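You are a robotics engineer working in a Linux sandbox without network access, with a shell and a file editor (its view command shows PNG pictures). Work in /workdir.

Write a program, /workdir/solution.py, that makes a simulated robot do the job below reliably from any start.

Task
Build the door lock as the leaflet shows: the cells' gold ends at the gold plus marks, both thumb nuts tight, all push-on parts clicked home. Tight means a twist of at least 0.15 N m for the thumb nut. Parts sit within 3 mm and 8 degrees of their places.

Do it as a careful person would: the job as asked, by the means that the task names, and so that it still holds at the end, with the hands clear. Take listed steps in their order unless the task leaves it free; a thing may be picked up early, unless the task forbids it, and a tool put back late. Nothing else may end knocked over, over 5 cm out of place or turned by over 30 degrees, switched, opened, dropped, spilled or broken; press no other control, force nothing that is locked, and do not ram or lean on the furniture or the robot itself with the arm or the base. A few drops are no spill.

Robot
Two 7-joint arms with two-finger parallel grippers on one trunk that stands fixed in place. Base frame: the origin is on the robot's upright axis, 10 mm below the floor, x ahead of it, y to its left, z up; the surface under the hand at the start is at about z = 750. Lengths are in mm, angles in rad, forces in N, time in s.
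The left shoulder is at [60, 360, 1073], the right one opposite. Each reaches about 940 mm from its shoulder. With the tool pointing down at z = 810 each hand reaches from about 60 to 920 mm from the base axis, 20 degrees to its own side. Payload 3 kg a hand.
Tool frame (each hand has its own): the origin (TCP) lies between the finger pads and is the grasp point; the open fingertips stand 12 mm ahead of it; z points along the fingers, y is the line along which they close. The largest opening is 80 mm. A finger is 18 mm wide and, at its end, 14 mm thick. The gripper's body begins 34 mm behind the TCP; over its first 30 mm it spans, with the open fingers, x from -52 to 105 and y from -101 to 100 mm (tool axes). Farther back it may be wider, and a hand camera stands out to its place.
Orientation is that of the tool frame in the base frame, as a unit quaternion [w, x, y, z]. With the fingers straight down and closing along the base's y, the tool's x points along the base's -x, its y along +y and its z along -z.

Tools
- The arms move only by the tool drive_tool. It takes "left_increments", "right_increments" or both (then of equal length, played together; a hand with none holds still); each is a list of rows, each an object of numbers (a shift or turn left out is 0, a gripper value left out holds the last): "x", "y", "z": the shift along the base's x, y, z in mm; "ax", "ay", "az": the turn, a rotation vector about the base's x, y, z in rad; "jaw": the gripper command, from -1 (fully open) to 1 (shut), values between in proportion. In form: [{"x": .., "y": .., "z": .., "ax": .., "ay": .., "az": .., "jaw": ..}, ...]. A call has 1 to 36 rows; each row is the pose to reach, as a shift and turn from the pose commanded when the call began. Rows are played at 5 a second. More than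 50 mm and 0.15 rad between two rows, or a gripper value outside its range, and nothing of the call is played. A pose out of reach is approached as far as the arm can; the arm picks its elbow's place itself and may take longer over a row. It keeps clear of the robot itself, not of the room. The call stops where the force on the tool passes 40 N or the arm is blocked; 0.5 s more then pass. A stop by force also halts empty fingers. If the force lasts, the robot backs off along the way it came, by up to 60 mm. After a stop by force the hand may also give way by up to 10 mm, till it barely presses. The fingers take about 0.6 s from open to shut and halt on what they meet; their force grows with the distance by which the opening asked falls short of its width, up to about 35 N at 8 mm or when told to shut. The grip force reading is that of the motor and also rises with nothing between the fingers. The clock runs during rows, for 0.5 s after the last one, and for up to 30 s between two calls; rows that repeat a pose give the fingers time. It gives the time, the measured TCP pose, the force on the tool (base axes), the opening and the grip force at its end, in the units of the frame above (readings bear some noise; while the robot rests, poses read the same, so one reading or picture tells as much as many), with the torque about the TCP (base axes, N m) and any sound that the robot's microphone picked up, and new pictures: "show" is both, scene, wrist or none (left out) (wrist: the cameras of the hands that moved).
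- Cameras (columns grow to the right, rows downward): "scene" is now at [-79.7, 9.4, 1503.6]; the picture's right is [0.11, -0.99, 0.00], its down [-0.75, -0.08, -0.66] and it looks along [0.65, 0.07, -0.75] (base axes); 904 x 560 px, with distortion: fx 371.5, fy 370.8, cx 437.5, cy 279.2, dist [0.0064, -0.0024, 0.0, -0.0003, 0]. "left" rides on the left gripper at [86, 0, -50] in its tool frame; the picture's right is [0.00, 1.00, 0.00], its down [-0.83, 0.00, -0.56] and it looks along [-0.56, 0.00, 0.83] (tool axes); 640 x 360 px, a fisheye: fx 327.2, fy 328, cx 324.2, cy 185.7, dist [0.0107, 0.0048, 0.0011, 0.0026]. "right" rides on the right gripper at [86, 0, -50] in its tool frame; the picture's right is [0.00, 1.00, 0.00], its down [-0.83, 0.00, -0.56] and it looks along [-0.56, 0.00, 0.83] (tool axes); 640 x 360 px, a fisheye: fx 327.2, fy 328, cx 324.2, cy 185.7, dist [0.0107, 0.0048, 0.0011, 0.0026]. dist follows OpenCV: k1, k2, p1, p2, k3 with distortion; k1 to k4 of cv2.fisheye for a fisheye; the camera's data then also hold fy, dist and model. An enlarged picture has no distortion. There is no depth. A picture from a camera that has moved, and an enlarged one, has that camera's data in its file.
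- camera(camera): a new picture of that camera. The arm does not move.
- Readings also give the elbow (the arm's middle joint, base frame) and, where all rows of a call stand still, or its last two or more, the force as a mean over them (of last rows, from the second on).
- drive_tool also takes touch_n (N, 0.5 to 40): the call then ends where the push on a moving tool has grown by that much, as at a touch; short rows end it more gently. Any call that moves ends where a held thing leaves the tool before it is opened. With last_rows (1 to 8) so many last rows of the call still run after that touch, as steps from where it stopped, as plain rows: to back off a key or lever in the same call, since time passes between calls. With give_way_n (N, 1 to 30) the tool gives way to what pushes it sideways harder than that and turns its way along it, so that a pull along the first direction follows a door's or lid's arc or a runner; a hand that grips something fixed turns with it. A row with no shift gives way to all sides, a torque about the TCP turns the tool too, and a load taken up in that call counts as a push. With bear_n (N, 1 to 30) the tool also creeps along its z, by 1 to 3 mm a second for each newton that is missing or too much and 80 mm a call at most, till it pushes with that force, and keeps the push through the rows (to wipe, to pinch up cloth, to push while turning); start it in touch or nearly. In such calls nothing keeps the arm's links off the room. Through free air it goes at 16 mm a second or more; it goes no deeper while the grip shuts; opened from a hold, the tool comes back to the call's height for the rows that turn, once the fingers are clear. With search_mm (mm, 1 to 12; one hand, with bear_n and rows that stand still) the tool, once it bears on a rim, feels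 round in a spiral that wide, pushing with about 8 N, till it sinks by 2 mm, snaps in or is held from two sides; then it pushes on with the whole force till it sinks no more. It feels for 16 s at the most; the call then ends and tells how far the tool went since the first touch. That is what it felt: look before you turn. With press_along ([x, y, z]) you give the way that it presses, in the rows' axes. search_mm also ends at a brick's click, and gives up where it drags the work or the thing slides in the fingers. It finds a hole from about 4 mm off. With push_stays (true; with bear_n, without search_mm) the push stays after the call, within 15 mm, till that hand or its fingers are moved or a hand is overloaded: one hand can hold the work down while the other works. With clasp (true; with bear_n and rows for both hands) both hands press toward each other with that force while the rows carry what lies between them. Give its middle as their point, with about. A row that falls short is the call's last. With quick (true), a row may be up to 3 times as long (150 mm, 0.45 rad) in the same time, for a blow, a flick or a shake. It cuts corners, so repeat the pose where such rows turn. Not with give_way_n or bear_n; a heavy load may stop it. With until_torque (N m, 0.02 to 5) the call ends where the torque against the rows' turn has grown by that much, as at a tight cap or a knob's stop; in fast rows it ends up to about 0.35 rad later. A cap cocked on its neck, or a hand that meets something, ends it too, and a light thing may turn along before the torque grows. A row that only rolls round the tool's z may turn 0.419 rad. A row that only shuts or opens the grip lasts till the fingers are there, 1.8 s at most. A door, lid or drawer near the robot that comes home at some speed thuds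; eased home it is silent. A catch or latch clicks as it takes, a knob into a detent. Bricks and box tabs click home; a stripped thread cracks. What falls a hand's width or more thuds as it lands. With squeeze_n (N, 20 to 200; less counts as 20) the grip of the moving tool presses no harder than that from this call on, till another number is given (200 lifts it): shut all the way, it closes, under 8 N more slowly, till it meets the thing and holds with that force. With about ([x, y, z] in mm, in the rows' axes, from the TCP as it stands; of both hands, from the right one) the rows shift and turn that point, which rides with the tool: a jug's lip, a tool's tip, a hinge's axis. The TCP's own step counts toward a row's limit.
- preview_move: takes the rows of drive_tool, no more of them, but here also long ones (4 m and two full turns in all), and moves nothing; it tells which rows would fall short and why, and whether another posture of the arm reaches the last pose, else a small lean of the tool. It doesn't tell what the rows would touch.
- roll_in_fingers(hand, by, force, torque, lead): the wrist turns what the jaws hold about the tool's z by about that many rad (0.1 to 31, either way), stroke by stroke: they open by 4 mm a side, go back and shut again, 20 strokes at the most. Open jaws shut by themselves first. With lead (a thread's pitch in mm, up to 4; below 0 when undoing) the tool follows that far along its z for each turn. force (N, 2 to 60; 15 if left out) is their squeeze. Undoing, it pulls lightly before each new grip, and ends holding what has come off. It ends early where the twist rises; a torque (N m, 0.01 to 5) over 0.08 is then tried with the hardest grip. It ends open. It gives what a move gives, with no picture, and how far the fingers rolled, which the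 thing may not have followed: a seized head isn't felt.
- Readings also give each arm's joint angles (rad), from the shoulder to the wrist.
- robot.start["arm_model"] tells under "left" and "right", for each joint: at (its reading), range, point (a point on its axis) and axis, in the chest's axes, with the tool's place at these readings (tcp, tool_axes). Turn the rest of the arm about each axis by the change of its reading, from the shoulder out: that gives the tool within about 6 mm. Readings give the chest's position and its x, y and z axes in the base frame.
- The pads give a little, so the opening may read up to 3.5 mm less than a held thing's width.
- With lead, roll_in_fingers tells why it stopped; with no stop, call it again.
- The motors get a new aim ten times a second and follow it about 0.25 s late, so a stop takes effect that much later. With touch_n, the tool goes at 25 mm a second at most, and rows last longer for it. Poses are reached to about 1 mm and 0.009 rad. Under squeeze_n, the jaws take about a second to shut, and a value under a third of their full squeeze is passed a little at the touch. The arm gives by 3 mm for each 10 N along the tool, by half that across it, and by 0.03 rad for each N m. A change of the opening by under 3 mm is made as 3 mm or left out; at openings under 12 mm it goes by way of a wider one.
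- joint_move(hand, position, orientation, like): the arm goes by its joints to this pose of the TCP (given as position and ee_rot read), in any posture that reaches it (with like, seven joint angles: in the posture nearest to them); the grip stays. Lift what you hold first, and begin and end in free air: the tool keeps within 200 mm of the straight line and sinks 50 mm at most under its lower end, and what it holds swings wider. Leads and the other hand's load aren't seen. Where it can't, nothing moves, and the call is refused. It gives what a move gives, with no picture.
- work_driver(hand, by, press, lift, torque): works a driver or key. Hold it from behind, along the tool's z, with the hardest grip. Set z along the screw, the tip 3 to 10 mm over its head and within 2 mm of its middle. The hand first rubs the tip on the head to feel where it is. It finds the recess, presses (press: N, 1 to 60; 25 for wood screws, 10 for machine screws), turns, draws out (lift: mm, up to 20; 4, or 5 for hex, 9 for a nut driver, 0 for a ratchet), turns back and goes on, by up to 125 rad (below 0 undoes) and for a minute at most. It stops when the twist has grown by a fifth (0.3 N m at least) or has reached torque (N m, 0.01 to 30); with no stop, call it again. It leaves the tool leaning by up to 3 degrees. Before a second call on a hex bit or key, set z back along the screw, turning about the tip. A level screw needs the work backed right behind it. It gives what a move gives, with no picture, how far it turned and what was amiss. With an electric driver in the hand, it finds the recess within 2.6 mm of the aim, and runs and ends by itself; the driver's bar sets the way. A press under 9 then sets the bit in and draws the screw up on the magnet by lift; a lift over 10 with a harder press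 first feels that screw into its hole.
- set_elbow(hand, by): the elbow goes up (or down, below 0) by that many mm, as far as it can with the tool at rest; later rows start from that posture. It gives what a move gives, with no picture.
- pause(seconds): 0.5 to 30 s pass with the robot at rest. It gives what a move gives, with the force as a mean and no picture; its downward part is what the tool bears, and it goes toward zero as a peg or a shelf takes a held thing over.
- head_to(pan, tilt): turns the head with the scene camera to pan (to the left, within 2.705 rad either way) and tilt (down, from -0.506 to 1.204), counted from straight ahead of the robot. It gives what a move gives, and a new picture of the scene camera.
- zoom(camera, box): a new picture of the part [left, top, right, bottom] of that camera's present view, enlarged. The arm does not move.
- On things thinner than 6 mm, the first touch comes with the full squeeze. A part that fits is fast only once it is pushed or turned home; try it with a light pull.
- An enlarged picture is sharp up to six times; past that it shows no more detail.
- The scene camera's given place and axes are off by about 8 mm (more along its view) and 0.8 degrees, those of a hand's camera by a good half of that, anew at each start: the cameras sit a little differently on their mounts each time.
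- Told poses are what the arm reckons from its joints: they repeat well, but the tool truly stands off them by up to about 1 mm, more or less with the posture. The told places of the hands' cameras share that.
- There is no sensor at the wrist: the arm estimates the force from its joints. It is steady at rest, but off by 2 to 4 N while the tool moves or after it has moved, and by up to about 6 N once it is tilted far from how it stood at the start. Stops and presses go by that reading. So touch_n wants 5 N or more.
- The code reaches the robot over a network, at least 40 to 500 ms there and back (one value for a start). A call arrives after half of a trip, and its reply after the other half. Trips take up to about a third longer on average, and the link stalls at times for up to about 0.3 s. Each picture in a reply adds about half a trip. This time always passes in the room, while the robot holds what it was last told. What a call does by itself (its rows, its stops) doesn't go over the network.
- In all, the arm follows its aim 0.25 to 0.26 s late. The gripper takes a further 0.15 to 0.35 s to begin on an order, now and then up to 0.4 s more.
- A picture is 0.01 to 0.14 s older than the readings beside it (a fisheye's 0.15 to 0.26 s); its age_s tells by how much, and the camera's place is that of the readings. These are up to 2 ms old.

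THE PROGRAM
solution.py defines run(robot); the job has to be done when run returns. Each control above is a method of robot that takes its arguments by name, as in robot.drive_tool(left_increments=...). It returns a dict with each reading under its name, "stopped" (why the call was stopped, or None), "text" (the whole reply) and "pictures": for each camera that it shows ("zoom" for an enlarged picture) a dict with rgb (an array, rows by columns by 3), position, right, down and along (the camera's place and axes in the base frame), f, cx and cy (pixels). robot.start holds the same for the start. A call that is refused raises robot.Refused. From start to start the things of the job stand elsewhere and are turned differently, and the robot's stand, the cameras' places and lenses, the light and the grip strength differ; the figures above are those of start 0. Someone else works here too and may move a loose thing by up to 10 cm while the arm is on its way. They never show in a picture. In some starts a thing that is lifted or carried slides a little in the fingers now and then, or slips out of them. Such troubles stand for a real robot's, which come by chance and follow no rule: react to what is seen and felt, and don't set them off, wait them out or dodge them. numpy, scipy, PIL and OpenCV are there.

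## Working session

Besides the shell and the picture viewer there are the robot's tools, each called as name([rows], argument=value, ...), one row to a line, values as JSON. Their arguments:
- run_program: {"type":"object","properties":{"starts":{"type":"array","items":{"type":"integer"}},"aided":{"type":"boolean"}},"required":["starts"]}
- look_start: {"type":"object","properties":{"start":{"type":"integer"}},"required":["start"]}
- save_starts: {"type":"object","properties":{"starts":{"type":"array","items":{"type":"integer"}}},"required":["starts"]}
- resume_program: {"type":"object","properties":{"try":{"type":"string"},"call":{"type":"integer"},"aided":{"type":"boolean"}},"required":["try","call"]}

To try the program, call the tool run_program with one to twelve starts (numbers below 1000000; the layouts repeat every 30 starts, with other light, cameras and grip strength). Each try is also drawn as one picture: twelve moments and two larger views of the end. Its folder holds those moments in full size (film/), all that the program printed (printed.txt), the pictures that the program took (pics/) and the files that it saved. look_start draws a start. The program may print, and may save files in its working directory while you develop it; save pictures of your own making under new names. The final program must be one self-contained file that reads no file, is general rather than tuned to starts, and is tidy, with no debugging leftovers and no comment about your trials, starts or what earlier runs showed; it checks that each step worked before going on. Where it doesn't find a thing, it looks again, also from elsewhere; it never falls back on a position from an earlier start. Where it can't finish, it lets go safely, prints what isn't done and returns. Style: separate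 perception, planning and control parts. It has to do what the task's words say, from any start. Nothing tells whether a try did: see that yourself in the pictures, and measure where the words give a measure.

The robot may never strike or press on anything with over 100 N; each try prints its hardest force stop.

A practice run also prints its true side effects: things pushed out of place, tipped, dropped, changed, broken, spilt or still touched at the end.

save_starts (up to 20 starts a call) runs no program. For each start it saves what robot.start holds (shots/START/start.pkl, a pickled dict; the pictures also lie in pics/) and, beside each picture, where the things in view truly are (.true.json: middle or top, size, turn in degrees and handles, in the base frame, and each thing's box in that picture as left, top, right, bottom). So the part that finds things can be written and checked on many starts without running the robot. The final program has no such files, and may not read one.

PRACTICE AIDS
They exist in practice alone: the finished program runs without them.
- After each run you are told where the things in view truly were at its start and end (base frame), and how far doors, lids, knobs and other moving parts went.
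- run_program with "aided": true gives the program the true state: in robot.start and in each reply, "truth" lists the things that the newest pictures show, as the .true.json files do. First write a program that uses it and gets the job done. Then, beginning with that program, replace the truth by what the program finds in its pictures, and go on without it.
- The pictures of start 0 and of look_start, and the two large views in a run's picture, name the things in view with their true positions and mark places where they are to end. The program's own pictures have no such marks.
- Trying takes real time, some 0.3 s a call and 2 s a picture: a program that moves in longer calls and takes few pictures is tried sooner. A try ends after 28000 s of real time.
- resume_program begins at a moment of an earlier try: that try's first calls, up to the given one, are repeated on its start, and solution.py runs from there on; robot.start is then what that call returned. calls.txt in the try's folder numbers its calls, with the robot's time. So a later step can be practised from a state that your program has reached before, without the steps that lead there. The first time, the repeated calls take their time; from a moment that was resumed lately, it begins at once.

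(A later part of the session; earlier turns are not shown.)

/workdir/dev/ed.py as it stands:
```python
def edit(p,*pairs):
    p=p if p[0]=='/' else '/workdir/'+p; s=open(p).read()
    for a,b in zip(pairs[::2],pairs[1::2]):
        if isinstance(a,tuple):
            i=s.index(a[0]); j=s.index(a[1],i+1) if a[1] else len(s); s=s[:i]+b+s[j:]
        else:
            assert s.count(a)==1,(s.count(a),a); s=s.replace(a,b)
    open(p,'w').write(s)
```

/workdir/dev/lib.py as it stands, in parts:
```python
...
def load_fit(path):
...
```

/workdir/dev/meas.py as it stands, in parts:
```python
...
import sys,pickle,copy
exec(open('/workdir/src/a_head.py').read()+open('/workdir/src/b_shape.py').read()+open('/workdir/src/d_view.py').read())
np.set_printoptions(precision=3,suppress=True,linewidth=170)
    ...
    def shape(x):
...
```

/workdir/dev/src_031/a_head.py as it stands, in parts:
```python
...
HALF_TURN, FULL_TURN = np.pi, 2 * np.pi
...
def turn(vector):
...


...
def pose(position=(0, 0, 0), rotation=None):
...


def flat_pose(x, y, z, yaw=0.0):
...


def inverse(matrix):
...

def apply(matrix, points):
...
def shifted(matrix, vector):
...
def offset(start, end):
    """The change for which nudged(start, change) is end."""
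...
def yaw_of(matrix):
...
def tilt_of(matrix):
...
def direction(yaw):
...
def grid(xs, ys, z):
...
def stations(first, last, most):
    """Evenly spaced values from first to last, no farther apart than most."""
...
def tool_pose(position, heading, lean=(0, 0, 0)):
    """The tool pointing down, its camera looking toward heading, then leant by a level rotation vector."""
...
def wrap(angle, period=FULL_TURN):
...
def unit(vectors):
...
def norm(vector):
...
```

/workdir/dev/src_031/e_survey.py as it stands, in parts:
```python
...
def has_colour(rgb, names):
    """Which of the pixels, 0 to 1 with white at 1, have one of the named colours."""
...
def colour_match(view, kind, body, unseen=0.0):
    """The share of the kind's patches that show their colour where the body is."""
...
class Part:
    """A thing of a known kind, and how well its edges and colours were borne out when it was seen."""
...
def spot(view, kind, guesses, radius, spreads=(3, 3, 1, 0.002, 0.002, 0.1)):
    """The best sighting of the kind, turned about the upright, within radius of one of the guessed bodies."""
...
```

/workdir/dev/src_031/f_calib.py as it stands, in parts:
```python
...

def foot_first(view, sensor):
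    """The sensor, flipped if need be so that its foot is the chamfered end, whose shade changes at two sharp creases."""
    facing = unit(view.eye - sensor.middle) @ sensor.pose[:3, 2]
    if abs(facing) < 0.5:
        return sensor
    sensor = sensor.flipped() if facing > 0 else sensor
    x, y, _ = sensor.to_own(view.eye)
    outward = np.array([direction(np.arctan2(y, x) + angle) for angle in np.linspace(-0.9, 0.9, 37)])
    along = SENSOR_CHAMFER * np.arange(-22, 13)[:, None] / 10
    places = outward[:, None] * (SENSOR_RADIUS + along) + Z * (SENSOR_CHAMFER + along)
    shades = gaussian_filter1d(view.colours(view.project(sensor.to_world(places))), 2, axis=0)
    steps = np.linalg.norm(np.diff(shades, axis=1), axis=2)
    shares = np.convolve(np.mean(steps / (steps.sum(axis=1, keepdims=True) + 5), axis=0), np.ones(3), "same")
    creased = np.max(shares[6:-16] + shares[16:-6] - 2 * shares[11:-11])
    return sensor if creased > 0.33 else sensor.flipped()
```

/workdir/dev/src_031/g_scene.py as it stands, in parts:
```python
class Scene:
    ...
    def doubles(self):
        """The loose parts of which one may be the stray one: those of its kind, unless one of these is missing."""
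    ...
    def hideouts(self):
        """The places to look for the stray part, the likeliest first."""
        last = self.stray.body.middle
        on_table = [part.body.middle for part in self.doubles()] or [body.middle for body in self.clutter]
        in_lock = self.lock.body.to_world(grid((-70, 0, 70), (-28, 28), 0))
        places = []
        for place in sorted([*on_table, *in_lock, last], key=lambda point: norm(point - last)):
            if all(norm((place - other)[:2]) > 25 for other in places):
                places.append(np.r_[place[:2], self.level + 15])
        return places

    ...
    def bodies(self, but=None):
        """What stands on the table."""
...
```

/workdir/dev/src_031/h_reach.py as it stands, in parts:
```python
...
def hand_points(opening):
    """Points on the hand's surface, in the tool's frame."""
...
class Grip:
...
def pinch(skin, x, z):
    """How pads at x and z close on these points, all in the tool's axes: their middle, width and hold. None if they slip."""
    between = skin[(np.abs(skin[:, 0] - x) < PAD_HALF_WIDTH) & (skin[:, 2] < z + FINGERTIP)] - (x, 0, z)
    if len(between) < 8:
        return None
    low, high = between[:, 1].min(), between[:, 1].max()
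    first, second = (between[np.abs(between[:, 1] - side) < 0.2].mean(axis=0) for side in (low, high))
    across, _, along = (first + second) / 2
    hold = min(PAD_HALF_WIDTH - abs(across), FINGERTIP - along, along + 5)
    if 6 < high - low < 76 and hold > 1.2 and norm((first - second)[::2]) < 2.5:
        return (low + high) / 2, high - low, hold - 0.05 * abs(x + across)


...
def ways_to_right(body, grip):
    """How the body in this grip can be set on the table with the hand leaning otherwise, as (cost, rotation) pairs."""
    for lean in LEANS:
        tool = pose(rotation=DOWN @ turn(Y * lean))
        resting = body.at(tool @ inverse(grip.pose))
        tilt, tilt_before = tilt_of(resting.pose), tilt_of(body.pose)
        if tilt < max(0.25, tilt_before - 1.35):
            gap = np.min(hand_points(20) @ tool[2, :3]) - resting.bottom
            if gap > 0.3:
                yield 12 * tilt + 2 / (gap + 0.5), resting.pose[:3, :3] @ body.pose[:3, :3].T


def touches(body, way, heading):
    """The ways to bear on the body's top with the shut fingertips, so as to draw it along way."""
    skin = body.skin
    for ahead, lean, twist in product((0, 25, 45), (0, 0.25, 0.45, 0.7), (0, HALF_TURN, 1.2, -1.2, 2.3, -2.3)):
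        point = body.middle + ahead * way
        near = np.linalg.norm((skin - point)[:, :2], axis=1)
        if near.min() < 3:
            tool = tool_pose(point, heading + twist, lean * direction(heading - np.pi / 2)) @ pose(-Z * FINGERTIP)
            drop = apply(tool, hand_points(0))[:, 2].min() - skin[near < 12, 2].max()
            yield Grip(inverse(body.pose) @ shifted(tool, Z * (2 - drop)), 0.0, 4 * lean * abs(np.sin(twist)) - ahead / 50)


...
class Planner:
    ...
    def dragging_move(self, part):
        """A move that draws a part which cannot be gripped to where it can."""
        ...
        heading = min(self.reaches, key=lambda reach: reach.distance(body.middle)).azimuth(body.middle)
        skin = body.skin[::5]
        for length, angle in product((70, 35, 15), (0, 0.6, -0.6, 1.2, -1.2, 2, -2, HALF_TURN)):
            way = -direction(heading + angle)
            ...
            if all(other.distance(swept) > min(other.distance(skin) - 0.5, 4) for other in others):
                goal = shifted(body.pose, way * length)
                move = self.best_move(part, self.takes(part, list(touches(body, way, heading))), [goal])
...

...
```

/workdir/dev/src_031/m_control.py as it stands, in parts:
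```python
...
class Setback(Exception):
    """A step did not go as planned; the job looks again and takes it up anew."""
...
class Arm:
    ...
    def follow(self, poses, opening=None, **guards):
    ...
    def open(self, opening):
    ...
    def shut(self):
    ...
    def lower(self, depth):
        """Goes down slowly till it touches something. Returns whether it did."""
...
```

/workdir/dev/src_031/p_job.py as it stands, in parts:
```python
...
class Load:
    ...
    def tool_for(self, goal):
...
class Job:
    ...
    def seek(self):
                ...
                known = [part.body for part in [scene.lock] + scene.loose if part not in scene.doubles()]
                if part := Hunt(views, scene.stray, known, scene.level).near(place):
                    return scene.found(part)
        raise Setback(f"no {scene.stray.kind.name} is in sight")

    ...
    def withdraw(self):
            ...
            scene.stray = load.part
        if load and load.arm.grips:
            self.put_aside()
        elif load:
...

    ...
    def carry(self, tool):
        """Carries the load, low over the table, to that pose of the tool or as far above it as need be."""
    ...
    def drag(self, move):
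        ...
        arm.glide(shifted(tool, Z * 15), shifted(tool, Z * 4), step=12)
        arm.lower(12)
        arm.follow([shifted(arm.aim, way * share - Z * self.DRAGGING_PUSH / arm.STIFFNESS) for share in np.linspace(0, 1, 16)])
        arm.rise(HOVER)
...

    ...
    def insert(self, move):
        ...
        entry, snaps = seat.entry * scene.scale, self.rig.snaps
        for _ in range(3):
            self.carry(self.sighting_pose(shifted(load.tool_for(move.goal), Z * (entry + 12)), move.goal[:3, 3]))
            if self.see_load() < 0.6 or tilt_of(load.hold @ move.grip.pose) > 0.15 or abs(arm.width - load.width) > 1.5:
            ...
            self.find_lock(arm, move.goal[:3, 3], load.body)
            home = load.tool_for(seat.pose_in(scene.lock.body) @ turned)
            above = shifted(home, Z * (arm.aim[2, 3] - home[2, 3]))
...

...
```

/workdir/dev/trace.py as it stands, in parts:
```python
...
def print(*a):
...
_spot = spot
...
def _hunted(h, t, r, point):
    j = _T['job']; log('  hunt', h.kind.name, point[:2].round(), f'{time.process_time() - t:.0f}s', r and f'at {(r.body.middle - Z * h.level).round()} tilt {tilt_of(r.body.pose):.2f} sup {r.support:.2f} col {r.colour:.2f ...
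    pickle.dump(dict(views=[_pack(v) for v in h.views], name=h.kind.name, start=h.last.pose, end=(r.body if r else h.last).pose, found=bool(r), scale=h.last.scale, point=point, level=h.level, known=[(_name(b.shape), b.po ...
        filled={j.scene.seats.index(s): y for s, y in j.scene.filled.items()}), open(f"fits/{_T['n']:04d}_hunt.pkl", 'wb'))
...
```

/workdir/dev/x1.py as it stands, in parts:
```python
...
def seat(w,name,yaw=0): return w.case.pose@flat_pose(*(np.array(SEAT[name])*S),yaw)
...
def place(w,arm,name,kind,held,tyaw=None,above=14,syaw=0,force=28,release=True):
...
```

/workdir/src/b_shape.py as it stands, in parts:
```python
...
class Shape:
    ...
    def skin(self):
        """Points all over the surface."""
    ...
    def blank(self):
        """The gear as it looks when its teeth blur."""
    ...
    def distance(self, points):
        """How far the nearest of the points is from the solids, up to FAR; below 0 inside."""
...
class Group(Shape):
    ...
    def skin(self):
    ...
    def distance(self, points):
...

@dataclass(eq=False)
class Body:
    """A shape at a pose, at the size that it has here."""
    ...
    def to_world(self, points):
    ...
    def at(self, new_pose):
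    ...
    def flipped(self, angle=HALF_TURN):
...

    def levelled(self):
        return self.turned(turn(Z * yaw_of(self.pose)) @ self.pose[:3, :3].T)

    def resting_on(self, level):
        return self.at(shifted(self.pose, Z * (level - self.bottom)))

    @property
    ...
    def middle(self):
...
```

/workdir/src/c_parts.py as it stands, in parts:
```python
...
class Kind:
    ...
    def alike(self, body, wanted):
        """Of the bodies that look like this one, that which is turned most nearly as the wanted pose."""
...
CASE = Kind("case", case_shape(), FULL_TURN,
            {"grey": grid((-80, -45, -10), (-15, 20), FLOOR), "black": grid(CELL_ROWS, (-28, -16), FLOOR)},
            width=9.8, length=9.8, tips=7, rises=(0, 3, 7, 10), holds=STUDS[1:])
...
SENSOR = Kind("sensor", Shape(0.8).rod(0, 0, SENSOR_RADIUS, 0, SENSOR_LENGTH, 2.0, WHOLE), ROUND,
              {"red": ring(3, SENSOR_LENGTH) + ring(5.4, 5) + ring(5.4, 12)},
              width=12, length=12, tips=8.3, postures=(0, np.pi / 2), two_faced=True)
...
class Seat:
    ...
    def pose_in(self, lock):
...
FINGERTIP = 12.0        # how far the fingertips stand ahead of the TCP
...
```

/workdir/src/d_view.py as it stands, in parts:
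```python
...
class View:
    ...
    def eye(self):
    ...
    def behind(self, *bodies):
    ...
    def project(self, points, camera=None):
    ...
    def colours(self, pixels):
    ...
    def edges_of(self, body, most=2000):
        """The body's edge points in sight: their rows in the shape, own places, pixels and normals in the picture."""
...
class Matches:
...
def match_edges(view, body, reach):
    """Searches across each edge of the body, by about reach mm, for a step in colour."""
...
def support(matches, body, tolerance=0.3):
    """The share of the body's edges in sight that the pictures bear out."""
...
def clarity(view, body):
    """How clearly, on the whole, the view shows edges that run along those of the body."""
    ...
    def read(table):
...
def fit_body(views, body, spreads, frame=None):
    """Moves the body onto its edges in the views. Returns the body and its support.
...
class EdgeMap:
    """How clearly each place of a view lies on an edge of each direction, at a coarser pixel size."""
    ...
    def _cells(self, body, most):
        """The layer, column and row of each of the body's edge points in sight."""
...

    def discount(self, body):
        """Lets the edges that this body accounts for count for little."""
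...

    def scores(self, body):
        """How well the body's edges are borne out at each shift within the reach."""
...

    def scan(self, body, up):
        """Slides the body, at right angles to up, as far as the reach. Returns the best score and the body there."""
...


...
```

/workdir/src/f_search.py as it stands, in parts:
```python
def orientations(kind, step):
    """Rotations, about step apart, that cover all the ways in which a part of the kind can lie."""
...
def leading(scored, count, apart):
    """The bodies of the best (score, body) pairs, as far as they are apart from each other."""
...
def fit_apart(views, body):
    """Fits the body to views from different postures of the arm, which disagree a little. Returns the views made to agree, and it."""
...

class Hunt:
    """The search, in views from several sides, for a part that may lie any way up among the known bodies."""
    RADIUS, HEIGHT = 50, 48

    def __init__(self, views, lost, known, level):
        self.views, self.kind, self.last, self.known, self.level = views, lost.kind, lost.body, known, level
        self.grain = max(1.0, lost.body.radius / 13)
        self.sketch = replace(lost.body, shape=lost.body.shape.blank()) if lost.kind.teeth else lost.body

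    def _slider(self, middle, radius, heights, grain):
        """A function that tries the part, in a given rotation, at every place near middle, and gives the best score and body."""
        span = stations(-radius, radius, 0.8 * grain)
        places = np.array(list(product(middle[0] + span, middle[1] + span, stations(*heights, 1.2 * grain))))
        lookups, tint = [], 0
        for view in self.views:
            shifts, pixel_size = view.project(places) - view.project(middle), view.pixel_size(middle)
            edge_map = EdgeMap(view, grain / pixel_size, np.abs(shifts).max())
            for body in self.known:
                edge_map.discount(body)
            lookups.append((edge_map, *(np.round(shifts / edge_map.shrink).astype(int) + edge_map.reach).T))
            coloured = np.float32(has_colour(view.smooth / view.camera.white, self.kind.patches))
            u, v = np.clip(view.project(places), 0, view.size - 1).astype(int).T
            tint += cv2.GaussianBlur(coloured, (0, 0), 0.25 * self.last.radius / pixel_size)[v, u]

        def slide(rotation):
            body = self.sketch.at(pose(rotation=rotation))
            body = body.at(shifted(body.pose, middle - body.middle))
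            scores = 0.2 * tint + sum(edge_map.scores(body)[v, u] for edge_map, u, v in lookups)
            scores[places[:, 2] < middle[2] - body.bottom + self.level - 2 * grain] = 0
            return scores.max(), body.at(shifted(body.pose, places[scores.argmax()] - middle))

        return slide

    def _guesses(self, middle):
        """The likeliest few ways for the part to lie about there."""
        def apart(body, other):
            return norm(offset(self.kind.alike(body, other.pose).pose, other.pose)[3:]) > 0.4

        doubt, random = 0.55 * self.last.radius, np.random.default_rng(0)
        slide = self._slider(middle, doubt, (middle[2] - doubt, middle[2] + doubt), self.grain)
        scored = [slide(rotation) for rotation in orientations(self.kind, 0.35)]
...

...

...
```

View /tmp/a.png

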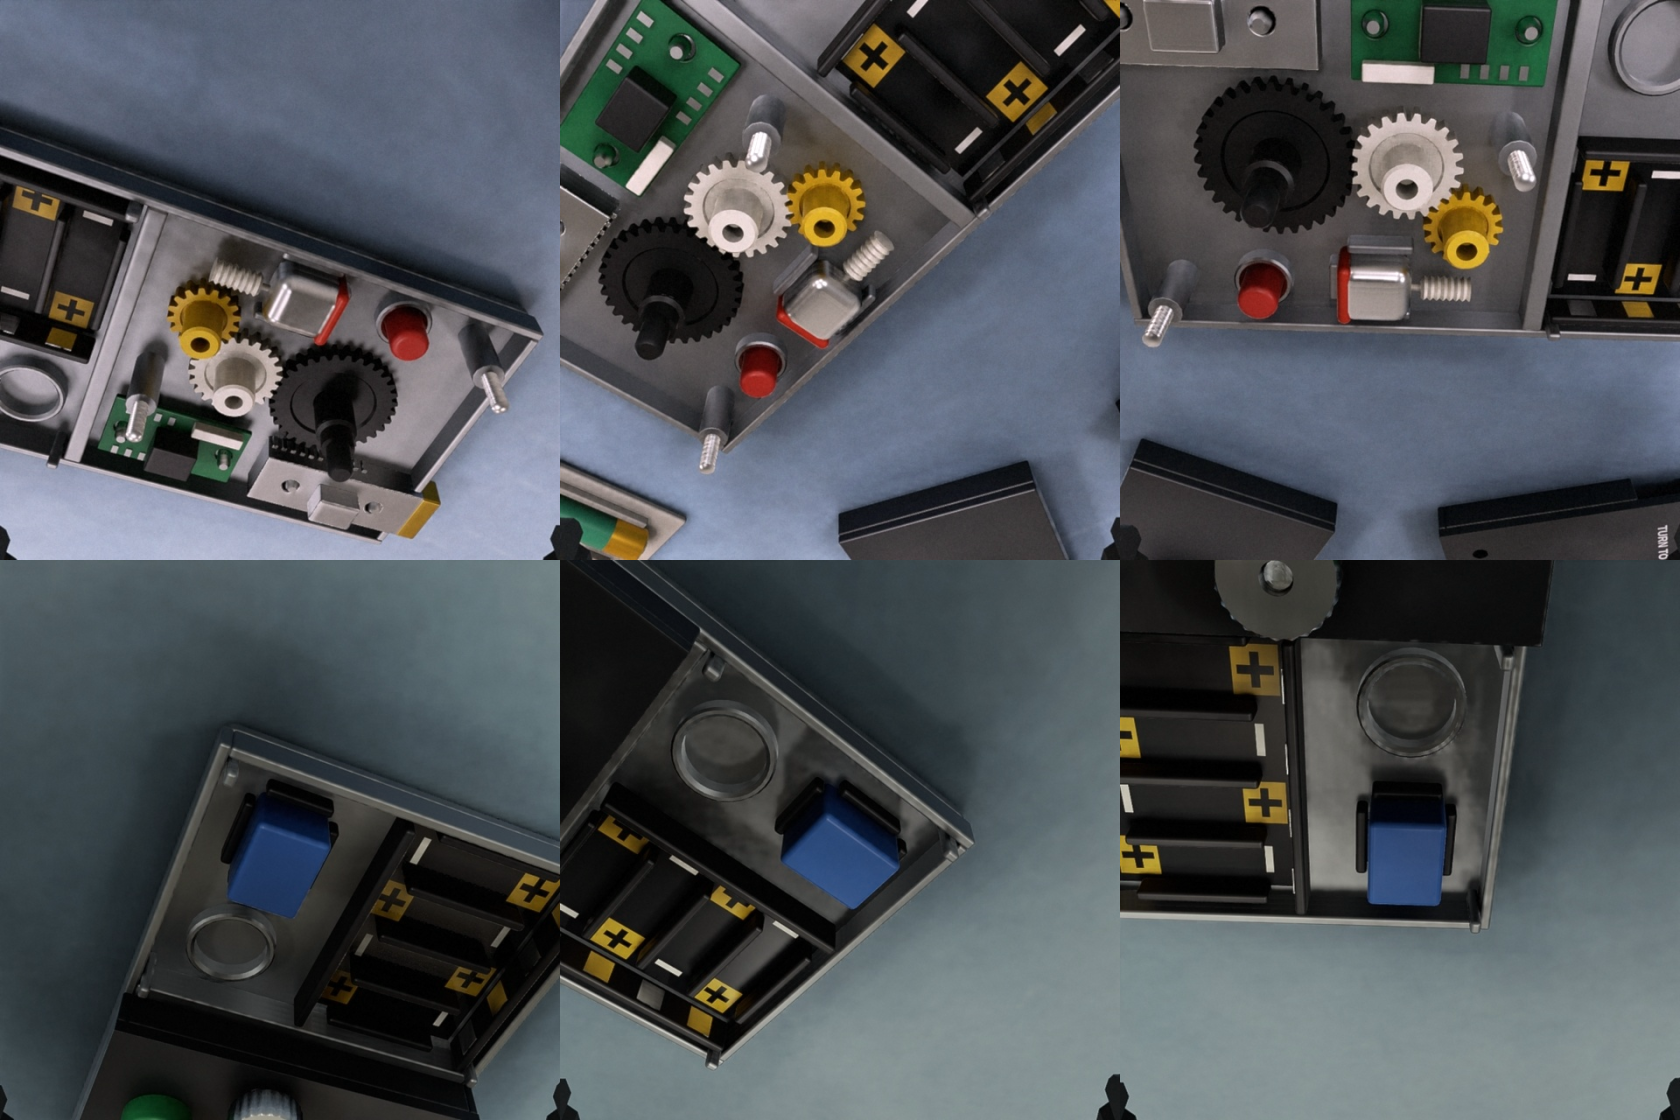

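```bash
cd /workdir && export OMP_NUM_THREADS=1; cat > /tmp/e.py <<'E'
exec(open('/workdir/dev/ed.py').read())
edit('src/d_view.py',('    def discount(self, body):','    def scores('),'''    def discount(self, body, spared):
        """Lets the edges that this body accounts for count for little, but not within the mask spared."""
        cells = self._cells(body, 9000)
        u, v = np.clip((cells[:, 1:] + 0.5) * self.shrink, 0, self.view.size - 1).astype(int).T
        layer, u, v = (cells[~spared[v, u]] + (0, self.reach, self.reach)).T
        for turned, right, down in product((-1, 0, 1), repeat=3):
            cells = (layer + turned) % self.DIRECTIONS, v + down, u + right
            self.layers[cells] = np.minimum(self.layers[cells], 0.15)

''')
edit('src/f_search.py',('class Hunt:',None),'''class Hunt:
    """The search, in views from several sides, for a part that may lie any way up among the known bodies."""
    RADIUS, HEIGHT = 50, 48

    def __init__(self, views, lost, known, level):
        self.views, self.kind, self.last, self.known, self.level = views, lost.kind, lost.body, known, level
        self.grain = max(1.0, lost.body.radius / 13)
        self.sketch = replace(lost.body, shape=lost.body.shape.blank()) if lost.kind.teeth else lost.body

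    def _slider(self, middle, radius, heights, grain):
        """A function that tries the part, in a given rotation, at every place near middle, and gives the best score and body."""
        span = stations(-radius, radius, 0.8 * grain)
        places = np.array(list(product(middle[0] + span, middle[1] + span, stations(*heights, 1.2 * grain))))
        lookups, tint = [], 0
        for view in self.views:
            shifts, pixel_size = view.project(places) - view.project(middle), view.pixel_size(middle)
            coloured = np.float32(has_colour(view.smooth / view.camera.white, self.kind.patches))
            u, v = np.clip(view.project(places), 0, view.size - 1).astype(int).T
            tint += cv2.GaussianBlur(coloured, (0, 0), 0.25 * self.last.radius / pixel_size)[v, u]
            borders = np.abs(cv2.GaussianBlur(coloured, (0, 0), 1.5 * grain / pixel_size) - 0.5) < 0.3
            edge_map = EdgeMap(view, grain / pixel_size, np.abs(shifts).max())
            for body in self.known:
                edge_map.discount(body, borders & set(self.kind.patches).isdisjoint(CASE.patches))
            lookups.append((edge_map, *(np.round(shifts / edge_map.shrink).astype(int) + edge_map.reach).T))

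        def slide(rotation):
            body = self.sketch.at(pose(rotation=rotation[:3, :3]))
            body = body.at(shifted(body.pose, middle - body.middle))
            scores = 0.2 * tint + sum(edge_map.scores(body)[v, u] for edge_map, u, v in lookups)
            scores[places[:, 2] < middle[2] - body.bottom + self.level - 2 * grain] = 0
            return scores.max(), body.at(shifted(body.pose, places[scores.argmax()] - middle))

        return slide

    def _apart(self, body, other):
        return norm(offset(self.kind.alike(body, other.pose).pose, other.pose)[3:]) > 0.4

    def _guesses(self, middle):
        """The likeliest few ways for the part to lie about there."""
        doubt, random = 0.55 * self.last.radius, np.random.default_rng(0)
        slide = self._slider(middle, doubt, (middle[2] - doubt, middle[2] + doubt), self.grain)
        scored = [slide(rotation) for rotation in orientations(self.kind, 0.35)]
        for count, spread in ((20, 0.12), (10, 0.06)):
            jolts = [np.eye(3), *turn(random.normal(0, spread, (20, 3)))]
            scored = [slide(jolt @ body.pose[:3, :3]) for body in leading(scored, count, self._apart) for jolt in jolts]
        return leading(scored, 4, self._apart)

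    def _examine(self, guess):
        """Fits the guess. Returns how much speaks for it, and the part."""
        views, spreads = [view.behind(*self.known) for view in self.views], (self.grain,) * 3 + (0.08,) * 3
        fits = [fit_body(views, self.last.at(guess.pose @ flat_pose(0, 0, 0, k * self.kind.repeat / 3)), spreads, pose(guess.middle))
                for k in range(3 if self.kind.teeth else 1)]
        views, body = fit_apart(views, max(fits, key=lambda fit: fit[1])[0])
        share = support([match_edges(view, body, 0.3) for view in views], body)
        quality = (share + np.mean([clarity(view, body) for view in views])) / 2
        inside = body.middle + 0.7 * (body.skin[::9] - body.middle)
        tinted = np.mean([has_colour(view.colours(view.project(inside)) / view.camera.white, self.kind.patches) for view in views])
        colour = (tinted + np.mean([colour_match(view, self.kind, body, unseen=tinted) for view in views])) / 2
        in_sight = np.mean([len(view.edges_of(body)[0]) for view in views]) / len(body.shape.edges)
        overlap = -min(body.bottom - self.level + 1, -1.5, *(other.distance(body.skin[::3]) for other in self.known)) - 1.5
        evidence = 2 * in_sight * (quality - 0.45) + 0.5 * colour - 0.05 * overlap
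        return evidence, Part(self.kind, self.kind.alike(body, self.last.pose), quality - 0.05 * overlap, colour)

    def near(self, point):
        """The likeliest sighting of the part near the point: lying anyhow, or that turned over, or upright."""
        def likeliest():
            return max(tried, key=lambda pair: pair[0])[1]

        rough, fine = (self._slider(point, self.RADIUS, (self.level, self.level + self.HEIGHT), grain)
                       for grain in (1.8 * self.grain, self.grain))
        places = leading(map(rough, orientations(self.kind, 0.53)), 2, lambda a, b: norm(a.middle - b.middle) > 0.8 * a.radius)
        tried = [self._examine(guess) for place in places for guess in self._guesses(place.middle)]
        turned_over = [fine(likeliest().body.flipped(k * np.pi / 2).pose)[1] for k in (1, 2, 3)]
        upright = leading((fine(turn(Z * yaw)) for yaw in stations(0, self.kind.symmetry, 0.1)), 2, self._apart)
        tried += map(self._examine, turned_over + upright)
        return likeliest()
''')
E
python /tmp/e.py; (python dev/t_hunt.py 030/15/135 030/15/142 030/15/149 030/15/156 030/15/163 030/15/173 030/14/121 > /tmp/o1 &  python dev/t_hunt.py 030/16/151 030/16/158 030/18/606 031/28/731 > /tmp/o2; wait); cat /tmp/o1 /tmp/o2
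```

```text
030/15/135 white gear [586. 130.  20.] tilt 0.00 q 0.70 col 0.96 16s
030/15/142 white gear [587. 130.  20.] tilt 0.00 q 0.71 col 0.97 10s
030/15/149 white gear [587. 130.  20.] tilt 0.00 q 0.73 col 0.98 11s
030/15/156 white gear [588. 131.   9.] tilt 2.93 q 0.49 col 0.95 9s
030/15/163 white gear [526.  22.  22.] tilt 2.26 q 0.28 col 0.42 18s
030/15/173 white gear [462.  92.   6.] tilt 0.07 q 0.02 col 0.94 16s
030/14/121 yellow gear [634. -74.  18.] tilt 0.61 q 0.73 col 1.00 10s
030/16/151 black gear [396. -41.  34.] tilt 2.72 q 0.24 col 0.91 20s
030/16/158 black gear [359.  39.  29.] tilt 1.16 q 0.31 col 0.94 21s
030/18/606 motor [697.  17.  10.] tilt 3.13 q 0.64 col 0.99 25s
031/28/731 relay [493. -65.  14.] tilt 3.10 q 0.74 col 0.90 11s
```

```bash
cd /workdir && export OMP_NUM_THREADS=1; cat > /tmp/e.py <<'E'
exec(open('/workdir/dev/ed.py').read())
edit('src/d_view.py',('    def discount(self, body, spared):','    def scan('),'''    def _tally(self, layers, cells):
        """The mean of the layers over the cells, for each shift within the reach."""
        side = 2 * self.reach + 1
        total = np.zeros((side, side), np.float32)
        for layer, u, v in cells:
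            total += layers[layer, v:v + side, u:u + side]
        return total / max(len(cells), 20)

    def scores(self, body):
        """How well the body's edges are borne out at each shift within the reach."""
        return self._tally(self.layers, self._cells(body, 160))

''')
edit('src/f_search.py','class Hunt:','''class ClueMap(EdgeMap):
    """An edge map for the search for one kind. Its colours count too; edges that known bodies account for count little."""

    def __init__(self, view, shrink, reach, kind, known):
        super().__init__(view, shrink, reach)
        coloured = np.float32(has_colour(view.smooth / view.camera.white, kind.patches))
        coloured = cv2.resize(coloured, None, fx=1 / self.shrink, fy=1 / self.shrink, interpolation=cv2.INTER_AREA)
        self.tint = np.pad(coloured, (self.reach, self.reach + 2))
        borders = np.abs(cv2.GaussianBlur(self.tint, (0, 0), 1.5) - 0.5) < 0.3 * set(kind.patches).isdisjoint(CASE.patches)
        for body in known:
            cells = self._cells(body, 9000) + (0, self.reach, self.reach)
            layer, u, v = cells[~borders[cells[:, 2], cells[:, 1]]].T
            for turned, right, down in product((-1, 0, 1), repeat=3):
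                near = (layer + turned) % self.DIRECTIONS, v + down, u + right
                self.layers[near] = np.minimum(self.layers[near], 0.15)

    def scores(self, body):
        pixels = self.view.project(body.skin[::len(body.shape.skin) // 50 | 1])
        cells = np.clip(pixels, 0, self.view.size - 1) // self.shrink
        return super().scores(body) + 0.4 * self._tally(self.tint[None], np.c_[0 * cells[:, 0], cells].astype(int))


class Hunt:''',('        lookups, tint = [], 0','        def slide('),'''        lookups = []
        for view in self.views:
            shifts = view.project(places) - view.project(middle)
            clues = ClueMap(view, grain / view.pixel_size(middle), np.abs(shifts).max(), self.kind, self.known)
            lookups.append((clues, *(np.round(shifts / clues.shrink).astype(int) + clues.reach).T))

''','0.2 * tint + sum(edge_map.scores(body)[v, u] for edge_map, u, v in lookups)','sum(clues.scores(body)[v, u] for clues, u, v in lookups)')
E
python /tmp/e.py; (python dev/t_hunt.py 030/15/135 030/15/156 030/14/121 030/13/053 030/13/078 030/13/131 030/14/291 030/16/507 030/17/190 030/17/531 030/17/651 > /tmp/o1 &  python dev/t_hunt.py 030/16/151 030/16/158 030/18/606 031/28/731 030/18/074 030/18/101 030/18/516 030/16/710 > /tmp/o2; wait); cat /tmp/o1 /tmp/o2
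```

```text
030/15/135 white gear [586. 130.  20.] tilt 0.00 q 0.70 col 0.96 11s
030/15/156 white gear [587. 129.  21.] tilt 0.00 q 0.60 col 0.92 9s
030/14/121 yellow gear [634. -74.  18.] tilt 0.61 q 0.73 col 1.00 10s
030/13/053 circuit board [664. 408.   6.] tilt 0.02 q 0.75 col 0.93 31s
030/13/078 circuit board [632. 341.   5.] tilt 0.01 q 0.75 col 0.95 31s
030/13/131 deadbolt [439. 236.   8.] tilt 0.00 q 0.75 col 0.97 32s
030/14/291 sensor [589.  54.  13.] tilt 3.11 q 0.75 col 0.88 9s
030/16/507 button [416.  56.  37.] tilt 0.03 q 0.84 col 0.90 7s
030/17/190 sensor [522. -16.  10.] tilt 1.56 q 0.72 col 0.97 5s
030/17/531 sensor [523. -18.   9.] tilt 1.58 q 0.75 col 0.96 9s
030/17/651 sensor [520. -20.  10.] tilt 1.55 q 0.87 col 0.99 8s
030/16/151 black gear [360.  37.  33.] tilt 0.85 q 0.68 col 0.87 21s
030/16/158 black gear [360.  37.  33.] tilt 0.85 q 0.66 col 0.96 21s
030/18/606 motor [697.  17.  10.] tilt 3.13 q 0.64 col 0.99 27s
031/28/731 relay [493. -65.  14.] tilt 3.10 q 0.74 col 0.90 12s
030/18/074 circuit board [640.   7.  15.] tilt 0.46 q 0.69 col 0.96 35s
030/18/101 circuit board [569. -14.   4.] tilt 0.01 q 0.71 col 0.96 37s
030/18/516 motor [541. -43.   6.] tilt 0.01 q 0.69 col 0.93 30s
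030/16/710 cell [399.  79.  33.] tilt 1.13 q 0.02 col 0.78 13s
```

```bash
cd /workdir && export OMP_NUM_THREADS=1; L=$(ls runs/031_start*/fits/*_hunt.pkl | sed -E 's#runs/031_start([0-9]+)/fits/([0-9]+)_hunt.pkl#031/\1/\2#'); echo $L | wc -w; (python dev/t_hunt.py $L > /tmp/o31 2>&1 &) ; cat dev/t_plan.py; ls runs/031_start44; grep -n "move\|Setback\|lower" runs/031_start44/trace.txt | sed -n 20,45p | cut -c1-170
```

```text
24
exec(open('/workdir/dev/lib.py').read())
for f in sys.argv[1:]:
    S,_=first_scene(f.split('/')[-1])
    R=[Reach(1),Reach(-1)]; out=[]
    def say(m,t):
        if not m.seat or m.cost>6 or time.time()-t>3: out.append(f"{m.part.kind.name[:6]}:{'LR'[R.index(m.reach)]}{m.cost:.0f}"+f'w{m.grip.weakness:.0f}'+('' if m.seat else f"[{norm(lean_of(m.part.body.pose@m.grip.pose)):.2f}{'' if m.grip.width else ' DRAG'}]")+(f"({time.time()-t:.0f}s)" if time.time()-t>3 else ''))
    t=time.time(); m=Planner(S,R).lock_move()
    if m: say(m,t); S.lock.body=S.lock.body.at(m.goal)
    for seat in S.seats:
        if not S.parts_for(seat): out.append('MISSING '+seat.kind.name); continue
        part=S.parts_for(seat)[0]
        for k in range(4):
            t=time.time(); m=Planner(S,R).next_move(part,seat)
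            if m is None: out.append('FAIL '+part.kind.name+str(part.body.position.round())); break
            say(m,t)
            if m.seat: break
            b=part.body.at(m.goal); part.body=b.levelled().resting_on(S.level) if tilt_of(m.goal)<0.5 else b
        S.fill(seat,part,yaw_of(inverse(S.lock.body.pose)@seat.pose_in(S.lock.body)))
    print(f.split('start')[-1],' '.join(out),flush=True)
calls.txt
film
film.png
fits
pics
printed.txt
solution.py
state
trace.txt
155:#182 377s        lower 10.7 True [ 0.1 -0.3  2.2] [0.1 0.2 1.5]
159:#188 387s        lower 11.0 True [-0.4 -0.3  2.4] [-1.3  0.   0.4]
166:#196 393s   move motor left [826. 443. 743.] -> seat lean 0.0 cost 3.0 weak 0.0 w 19 tilt 0.0 0.0
178:#210 423s        lower 11.2 True [-0.  -0.4  4. ] [1.1 0.  1.5]
182:#216 434s        lower 12.5 True [-0.3  1.   1.3] [-0.9  0.6  1.3]
189:#225 442s   move gear cover left [939. 348. 743.] -> [869. 349. 743.] lean 0.7 cost 3.1 weak -0.9 w 0 tilt 0.0 0.0
191:#230 456s        lower 12.0 False [ -0.1  -0.7 -12.5] [-0.5  0.7  2.1]
192:#232 462s   move gear cover left [869. 347. 743.] -> [740. 340. 743.] lean 0.25 cost 3.5 weak 0.0 w 13 tilt 0.0 0.0
194:#234 465s Setback in fitting the gear cover: the gear cover is not where it was
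198:#244 472s   move gear cover left [938. 348. 743.] -> [868. 349. 743.] lean 0.7 cost 3.1 weak -0.9 w 0 tilt 0.0 0.0
200:#250 502s        lower 12.0 False [  0.2  -0.2 -12.2] [-0.9  0.9  2.5]
201:#252 507s   move gear cover left [869. 347. 743.] -> [740. 340. 743.] lean 0.25 cost 3.5 weak 0.0 w 13 tilt 0.0 0.0
203:#254 511s Setback in fitting the gear cover: the gear cover is not where it was
207:#265 520s   move gear cover left [940. 349. 743.] -> [870. 349. 743.] lean 0.7 cost 3.1 weak -0.9 w 0 tilt 0.0 0.0
209:#271 549s        lower 12.0 False [ -0.1   0.8 -11.7] [-0.7  1.3  0.7]
210:#273 555s   move gear cover left [869. 347. 742.] -> [740. 340. 743.] lean 0.25 cost 3.5 weak 0.0 w 13 tilt 0.0 0.0
212:#275 559s Setback in fitting the gear cover: the gear cover is not where it was
216:#285 566s   move gear cover left [939. 348. 743.] -> [869. 349. 743.] lean 0.7 cost 3.1 weak -0.9 w 0 tilt 0.0 0.0
218:#291 595s        lower 12.0 False [ -0.6   0.5 -11.4] [1.1 0.9 1.2]
219:#293 601s   move gear cover left [869. 347. 742.] -> [740. 340. 743.] lean 0.25 cost 3.5 weak 0.0 w 13 tilt 0.0 0.0
221:#295 604s Setback in fitting the gear cover: the gear cover is not where it was
225:#305 611s   move gear cover left [938. 348. 743.] -> [868. 349. 743.] lean 0.7 cost 3.1 weak -0.9 w 0 tilt 0.0 0.0
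227:#311 641s        lower 12.0 False [ -0.4   0.5 -11.2] [0.4 0.8 2.2]
228:#313 647s   move gear cover left [869. 347. 743.] -> [740. 340. 743.] lean 0.25 cost 3.5 weak 0.0 w 13 tilt 0.0 0.0
230:#315 650s Setback in fitting the gear cover: the gear cover is not where it was
234:#326 659s   move gear cover left [941. 349. 743.] -> [871. 350. 743.] lean 0.7 cost 3.1 weak -0.9 w 0 tilt 0.0 0.0
```

```bash
cd /workdir && ls shots/14 shots/14/pics 2>/dev/null; python - <<'E'
import cv2,glob,numpy as np
ims=[cv2.imread(glob.glob(f'/workdir/shots/{s}/**/*scene*.png',recursive=True)[0])[110:400,130:800] for s in (14,10,3)]
cv2.imwrite('/tmp/a.png',cv2.resize(np.vstack(ims),None,fx=1.5,fy=1.5))
E
```

```text
shots/14:
pics
start.pkl

shots/14/pics:
000_left.json
000_left.png
000_left.true.json
000_right.json
000_right.png
000_right.true.json
000_scene.json
000_scene.png
000_scene.true.json
```

View /tmp/a.png

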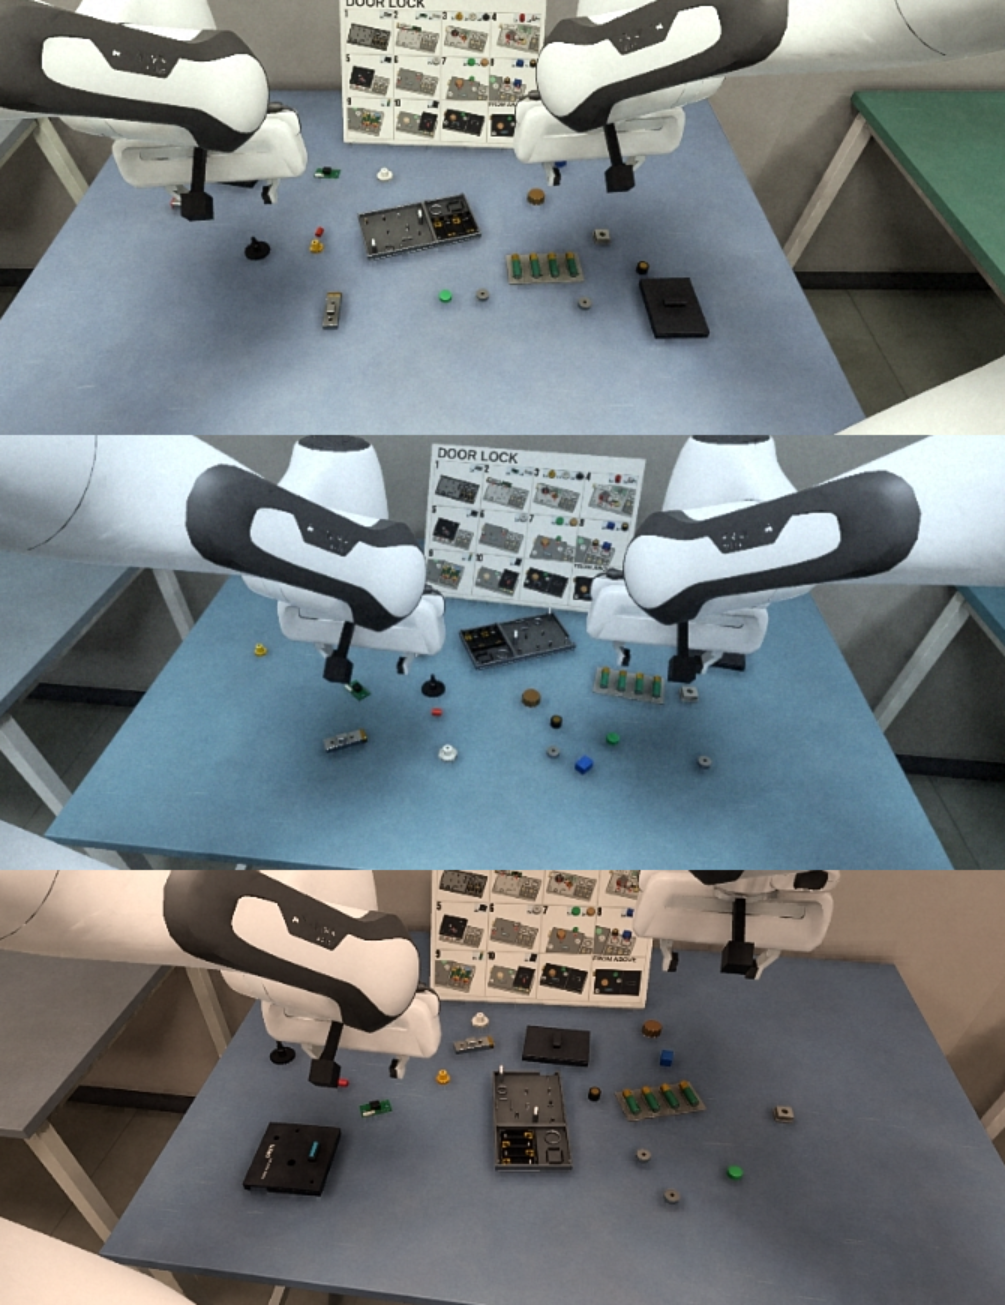

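```bash
cd /workdir && export OMP_NUM_THREADS=1; cat > /tmp/e.py <<'E'
exec(open('/workdir/dev/ed.py').read())
edit('src/b_shape.py',('    def levelled(self):','    def resting_on'),'''    def levelled(self):
        """The body tipped to stand upright or lie flat, if it is nearly so."""
        lean = wrap(tilt_of(self.pose), np.pi / 2)
        return self.turned(turn(unit(np.cross(self.pose[:3, 2], Z)) * lean)) if abs(lean) < 0.4 else self

''')
edit('src/h_reach.py','''                yield 12 * tilt + 2 / (gap + 0.5), resting.pose[:3, :3] @ body.pose[:3, :3].T
''','''                top_heavy = resting.skin[:, 2].mean() - resting.bottom
                yield 12 * tilt + 2 / (gap + 0.5) + top_heavy, resting.pose[:3, :3] @ body.pose[:3, :3].T
''',('        point = body.middle + ahead * way','@dataclass\nclass Move'),'''        point = np.r_[body.middle[:2], skin[:, 2].max() + 12] + ahead * way
        if np.linalg.norm((skin - point)[:, :2], axis=1).min() < 3:
            tool = tool_pose(point, heading + twist, lean * direction(heading - np.pi / 2)) @ pose(-Z * FINGERTIP)
            for _ in range(6):
                tool = shifted(tool, Z * (2 - body.distance(apply(tool, hand_points(0)))))
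            yield Grip(inverse(body.pose) @ tool, 0.0, 4 * lean * abs(np.sin(twist)) - ahead / 50)


''',('        skin = body.skin[::5]\n        for length','                goal = shifted'),'''        skin = body.skin[::5] - 1.2 * unit(body.skin[::5] - body.middle)
        inward = heading + HALF_TURN + np.array([0, 0.6, -0.6, 1.2, -1.2])
        along_lock = yaw_of(self.scene.lock.body.pose) + np.arange(4) * np.pi / 2
        for length, way in product((70, 35, 15), map(direction, [*inward, *along_lock])):
            swept = np.vstack([skin + way * part_way for part_way in stations(0, length, 2)])
            if all(other.distance(swept) > np.clip(other.distance(skin) - 1, 0, 4) for other in others):
''')
edit('src/g_scene.py',('        last = self.stray.body.middle','            if all(norm'),'''        def by_distance(points):
            return sorted(points, key=lambda point: norm(point - last))

        last, places = self.stray.body.middle, []
        sighted = [part.body.middle for part in self.doubles()]
        unexplained = [body.middle for body in self.clutter]
        in_lock = self.lock.body.to_world(grid((-70, 0, 70), (-28, 28), 0))
        for place in by_distance(sighted)[:1] + by_distance([*unexplained, *in_lock, last]):
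''')
edit('src/p_job.py','''                if part := Hunt(views, scene.stray, known, scene.level).near(place):
''','''                part = Hunt(views, scene.stray, known, scene.level).near(place)
                if part.support > 0.56 and part.colour > 0.5:
''','''        if load and load.arm.grips:
''','''        if load and load.arm.shut() and load.arm.grips:
''','''        arm.lower(12)
        arm.follow([shifted(arm.aim, way''','''        if not arm.lower(14):
            raise Setback(f"the fingertips do not meet the {part.kind.name}")
        arm.follow([shifted(arm.aim, way''','''        for _ in range(3):
            self.carry(self.sighting''','''        for shift in (0, 0.9, -0.9):
            self.carry(self.sighting''','home = load.tool_for(seat.pose_in(scene.lock.body) @ turned)','home = load.tool_for(seat.pose_in(scene.lock.body) @ turned) @ pose(X * shift)')
edit('dev/trace.py',"found=bool(r)","found=r.support > .4")
E
python /tmp/e.py; python /tmp/s5.py; cat /tmp/o31; ls runs/031_start44/state/ | head -30; cat dev/resume.txt
```

```text
14 0205_sp, 14 0218_sp, 14 0294_sp, 14 0302_sp, 14 0370_sp, 14 0383_sp, 14 0460_sp, 14 0472_sp, 14 0481_sp, 14 0511_sp, 14 0519_sp, 14 0541_sp, 14 0554_sp, cell [-0. -0.  3.] [ 0.  0. -0.]
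white gear [ 0.     0.    -0.142] [ 3. -0.  0.]
relay [ 0.     0.    -0.142] [-0.142  0.     0.   ]
motor [0. 0. 3.] [-0.142  0.     0.   ]
thumb nut [0. 0. 0.] [ 3. -0.  0.]
circuit board [0. 0. 3.] [ 3.  0. -0.]
031/20/0517 relay [ 623. -120.    8.] tilt 0.02 q 0.78 col 0.99 12s
031/22/0178 sensor [361.  67.   8.] tilt 0.01 q 0.89 col 0.97 5s
031/22/0488 button [500.  86.   7.] tilt 0.52 q 0.75 col 1.00 7s
031/22/0717 cell [ 482. -120.    8.] tilt 0.02 q 0.79 col 0.76 13s
031/22/0726 cell [ 481. -120.    6.] tilt 0.01 q 0.69 col 1.00 14s
031/24/0151 sensor [450. 144.   5.] tilt 1.57 q 0.87 col 1.00 5s
031/24/0166 sensor [450. 143.   5.] tilt 1.55 q 0.87 col 1.00 5s
031/26/0648 relay [619. 181.   6.] tilt 0.03 q 0.75 col 0.98 19s
031/27/0166 sensor [593. 449.   5.] tilt 1.56 q 0.82 col 0.99 4s
031/27/0173 sensor [527. 119.  30.] tilt 1.36 q 0.41 col 0.00 8s
031/27/0180 sensor [585.  59.   8.] tilt 1.29 q 0.38 col 0.00 8s
031/27/0189 sensor [479. 104.  10.] tilt 1.58 q 0.41 col 0.00 8s
031/27/0199 sensor [481.  42.   6.] tilt 1.47 q 0.51 col 0.00 8s
107.pkl
137.pkl
153.pkl
196.pkl
225.pkl
244.pkl
265.pkl
27.pkl
285.pkl
305.pkl
326.pkl
346.pkl
366.pkl
387.pkl
75.pkl
91.pklcat: dev/resume.txt: No such file or directory
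```

```bash
cd /workdir && export OMP_NUM_THREADS=1; cat > /tmp/s6.py <<'E'
exec(open('/workdir/dev/lib.py').read())
import inspect
src=open('/workdir/src/f_calib.py').read(); src=src[src.index('def foot_first'):].replace('def foot_first','def cre').replace('        return sensor\n','        return None\n')
src=src[:src.index('    creased =')]+'    c=shares[:-10]+shares[10:]-2*shares[5:-5]\n    return c, facing\n'
exec(src)
out=[]
for f in sorted(glob.glob('/workdir/runs/0[23][018]_start*/fits/*_spot.pkl')):
    D=pickle.load(open(f,'rb'))
    if D['name']!='sensor' or 'start17' in f: continue
    V,a,b,D=load_fit(f); p=spot(V[0],SENSOR,[a],12); r=cre(V[0],p.body)
    if r is None: continue
    c,fa=r; out.append((c[6:-6].max(),c.max(),c.argmax(),f.split('/')[3][9:]+'/'+f.split('/')[-1][:4],p.support,fa,tilt_of(p.body.pose)))
for o in sorted(out): print('%.2f %.2f %d %s s%.2f f%.2f t%.1f'%o,end=' | ')
E
python /tmp/s6.py; tail -n +14 /tmp/o31
```

```text
0.00 0.15 21 22/0141 s1.00 f0.82 t1.6 | 0.01 0.21 21 27/0143 s1.00 f0.81 t1.6 | 0.02 0.26 20 44/0156 s1.00 f0.79 t1.6 | 0.02 0.16 21 27/0249 s0.96 f0.81 t0.0 | 0.03 0.10 0 18/0197 s1.00 f0.83 t1.6 | 0.03 0.16 22 8/0268 s1.00 f0.80 t0.0 | 0.04 0.10 0 28/0192 s1.00 f0.82 t1.6 | 0.05 0.16 21 28/0209 s1.00 f0.80 t0.0 | 0.05 0.17 21 3/0179 s1.00 f0.81 t0.0 | 0.05 0.20 21 44/0171 s1.00 f0.81 t0.0 | 0.06 0.17 21 20/0131 s1.00 f0.80 t0.0 | 0.06 0.18 21 12/0183 s1.00 f0.81 t0.0 | 0.06 0.19 21 21/0148 s1.00 f0.80 t0.0 | 0.07 0.12 20 26/0174 s0.62 f0.62 t1.8 | 0.07 0.18 22 23/0170 s1.00 f0.78 t0.0 | 0.07 0.12 0 16/0195 s1.00 f0.82 t1.6 | 0.07 0.18 21 2/0196 s1.00 f0.80 t0.0 | 0.07 0.20 21 10/0161 s1.00 f0.82 t0.0 | 0.08 0.08 12 29/0175 s0.81 f0.68 t1.7 | 0.08 0.16 21 19/0184 s1.00 f0.78 t0.0 | 0.08 0.19 21 18/0210 s1.00 f0.79 t0.0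 | 0.08 0.18 21 5/0149 s1.00 f0.79 t0.0 | 0.08 0.15 22 22/0180 s1.00 f0.81 t0.0 | 0.09 0.18 22 16/0210 s1.00 f0.80 t0.0 | 0.09 0.22 21 26/0188 s1.00 f0.80 t0.0 | 0.09 0.21 21 29/0242 s1.00 f0.81 t0.0 | 0.09 0.20 22 24/0186 s1.00 f0.79 t0.0 | 0.10 0.15 3 14/0294 s0.79 f-0.53 t3.0 | 0.10 0.22 21 25/0175 s1.00 f0.83 t0.0 | 0.10 0.22 21 11/0135 s1.00 f0.81 t0.0 | 0.11 0.11 12 29/0228 s0.83 f0.69 t1.7 | 0.11 0.16 21 1/0214 s1.00 f0.80 t0.0 | 0.12 0.15 22 22/0154 s1.00 f0.81 t0.0 | 0.12 0.17 21 7/0239 s1.00 f0.79 t0.0 | 0.12 0.21 19 19/0170 s1.00 f0.84 t1.6 | 0.12 0.12 12 24/0128 s1.00 f0.82 t1.6 | 0.12 0.15 22 23/0156 s1.00 f0.84 t1.6 | 0.12 0.14 22 25/0161 s1.00 f0.79 t1.6 | 0.13 0.15 0 20/0117 s1.00 f0.81 t1.6 | 0.14 0.14 7 6/0176 s1.00 f0.83 t0.0 | 0.41 0.41 17 14/0460 s0.90 f-0.54 t3.0 | 0.45 0.45 8 14/0519 s0.88 f0.85 t0.1 | 0.49 0.49 11 14/0541 s0.83 f0.83 t0.1 | 0.51 0.51 9 14/0370 s0.89 f0.85 t0.1 | 0.56 0.56 7 14/0302 s0.92 f0.93 t0.1 | 0.62 0.62 12 29/0162 s1.00 f-0.56 t3.1 | 0.63 0.63 6 24/0157 s0.87 f0.86 t1.5 | 0.65 0.65 13 29/0212 s0.99 f0.82 t0.0 | 0.65 0.65 13 14/0218 s1.00 f0.78 t0.0 | 0.66 0.66 13 29/0157 s1.00 f0.82 t0.0 | 0.67 0.67 12 26/0157 s1.00 f0.81 t0.0 | 0.67 0.67 12 14/0383 s1.00 f0.79 t0.0 | 0.67 0.67 13 27/0140 s1.00 f0.82 t1.6 | 0.67 0.67 12 14/0554 s1.00 f0.78 t0.0 | 0.71 0.71 13 29/0214 s1.00 f-0.58 t3.1 | 0.71 0.71 13 14/0205 s1.00 f0.83 t1.6 | 0.75 0.75 12 26/0159 s1.00 f-0.56 t3.1 | 031/27/0206 sensor [613.  -4.   7.] tilt 0.69 q 0.39 col 0.00 8s
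031/27/0216 sensor [478.  42.   8.] tilt 0.62 q 0.55 col 0.00 8s
```

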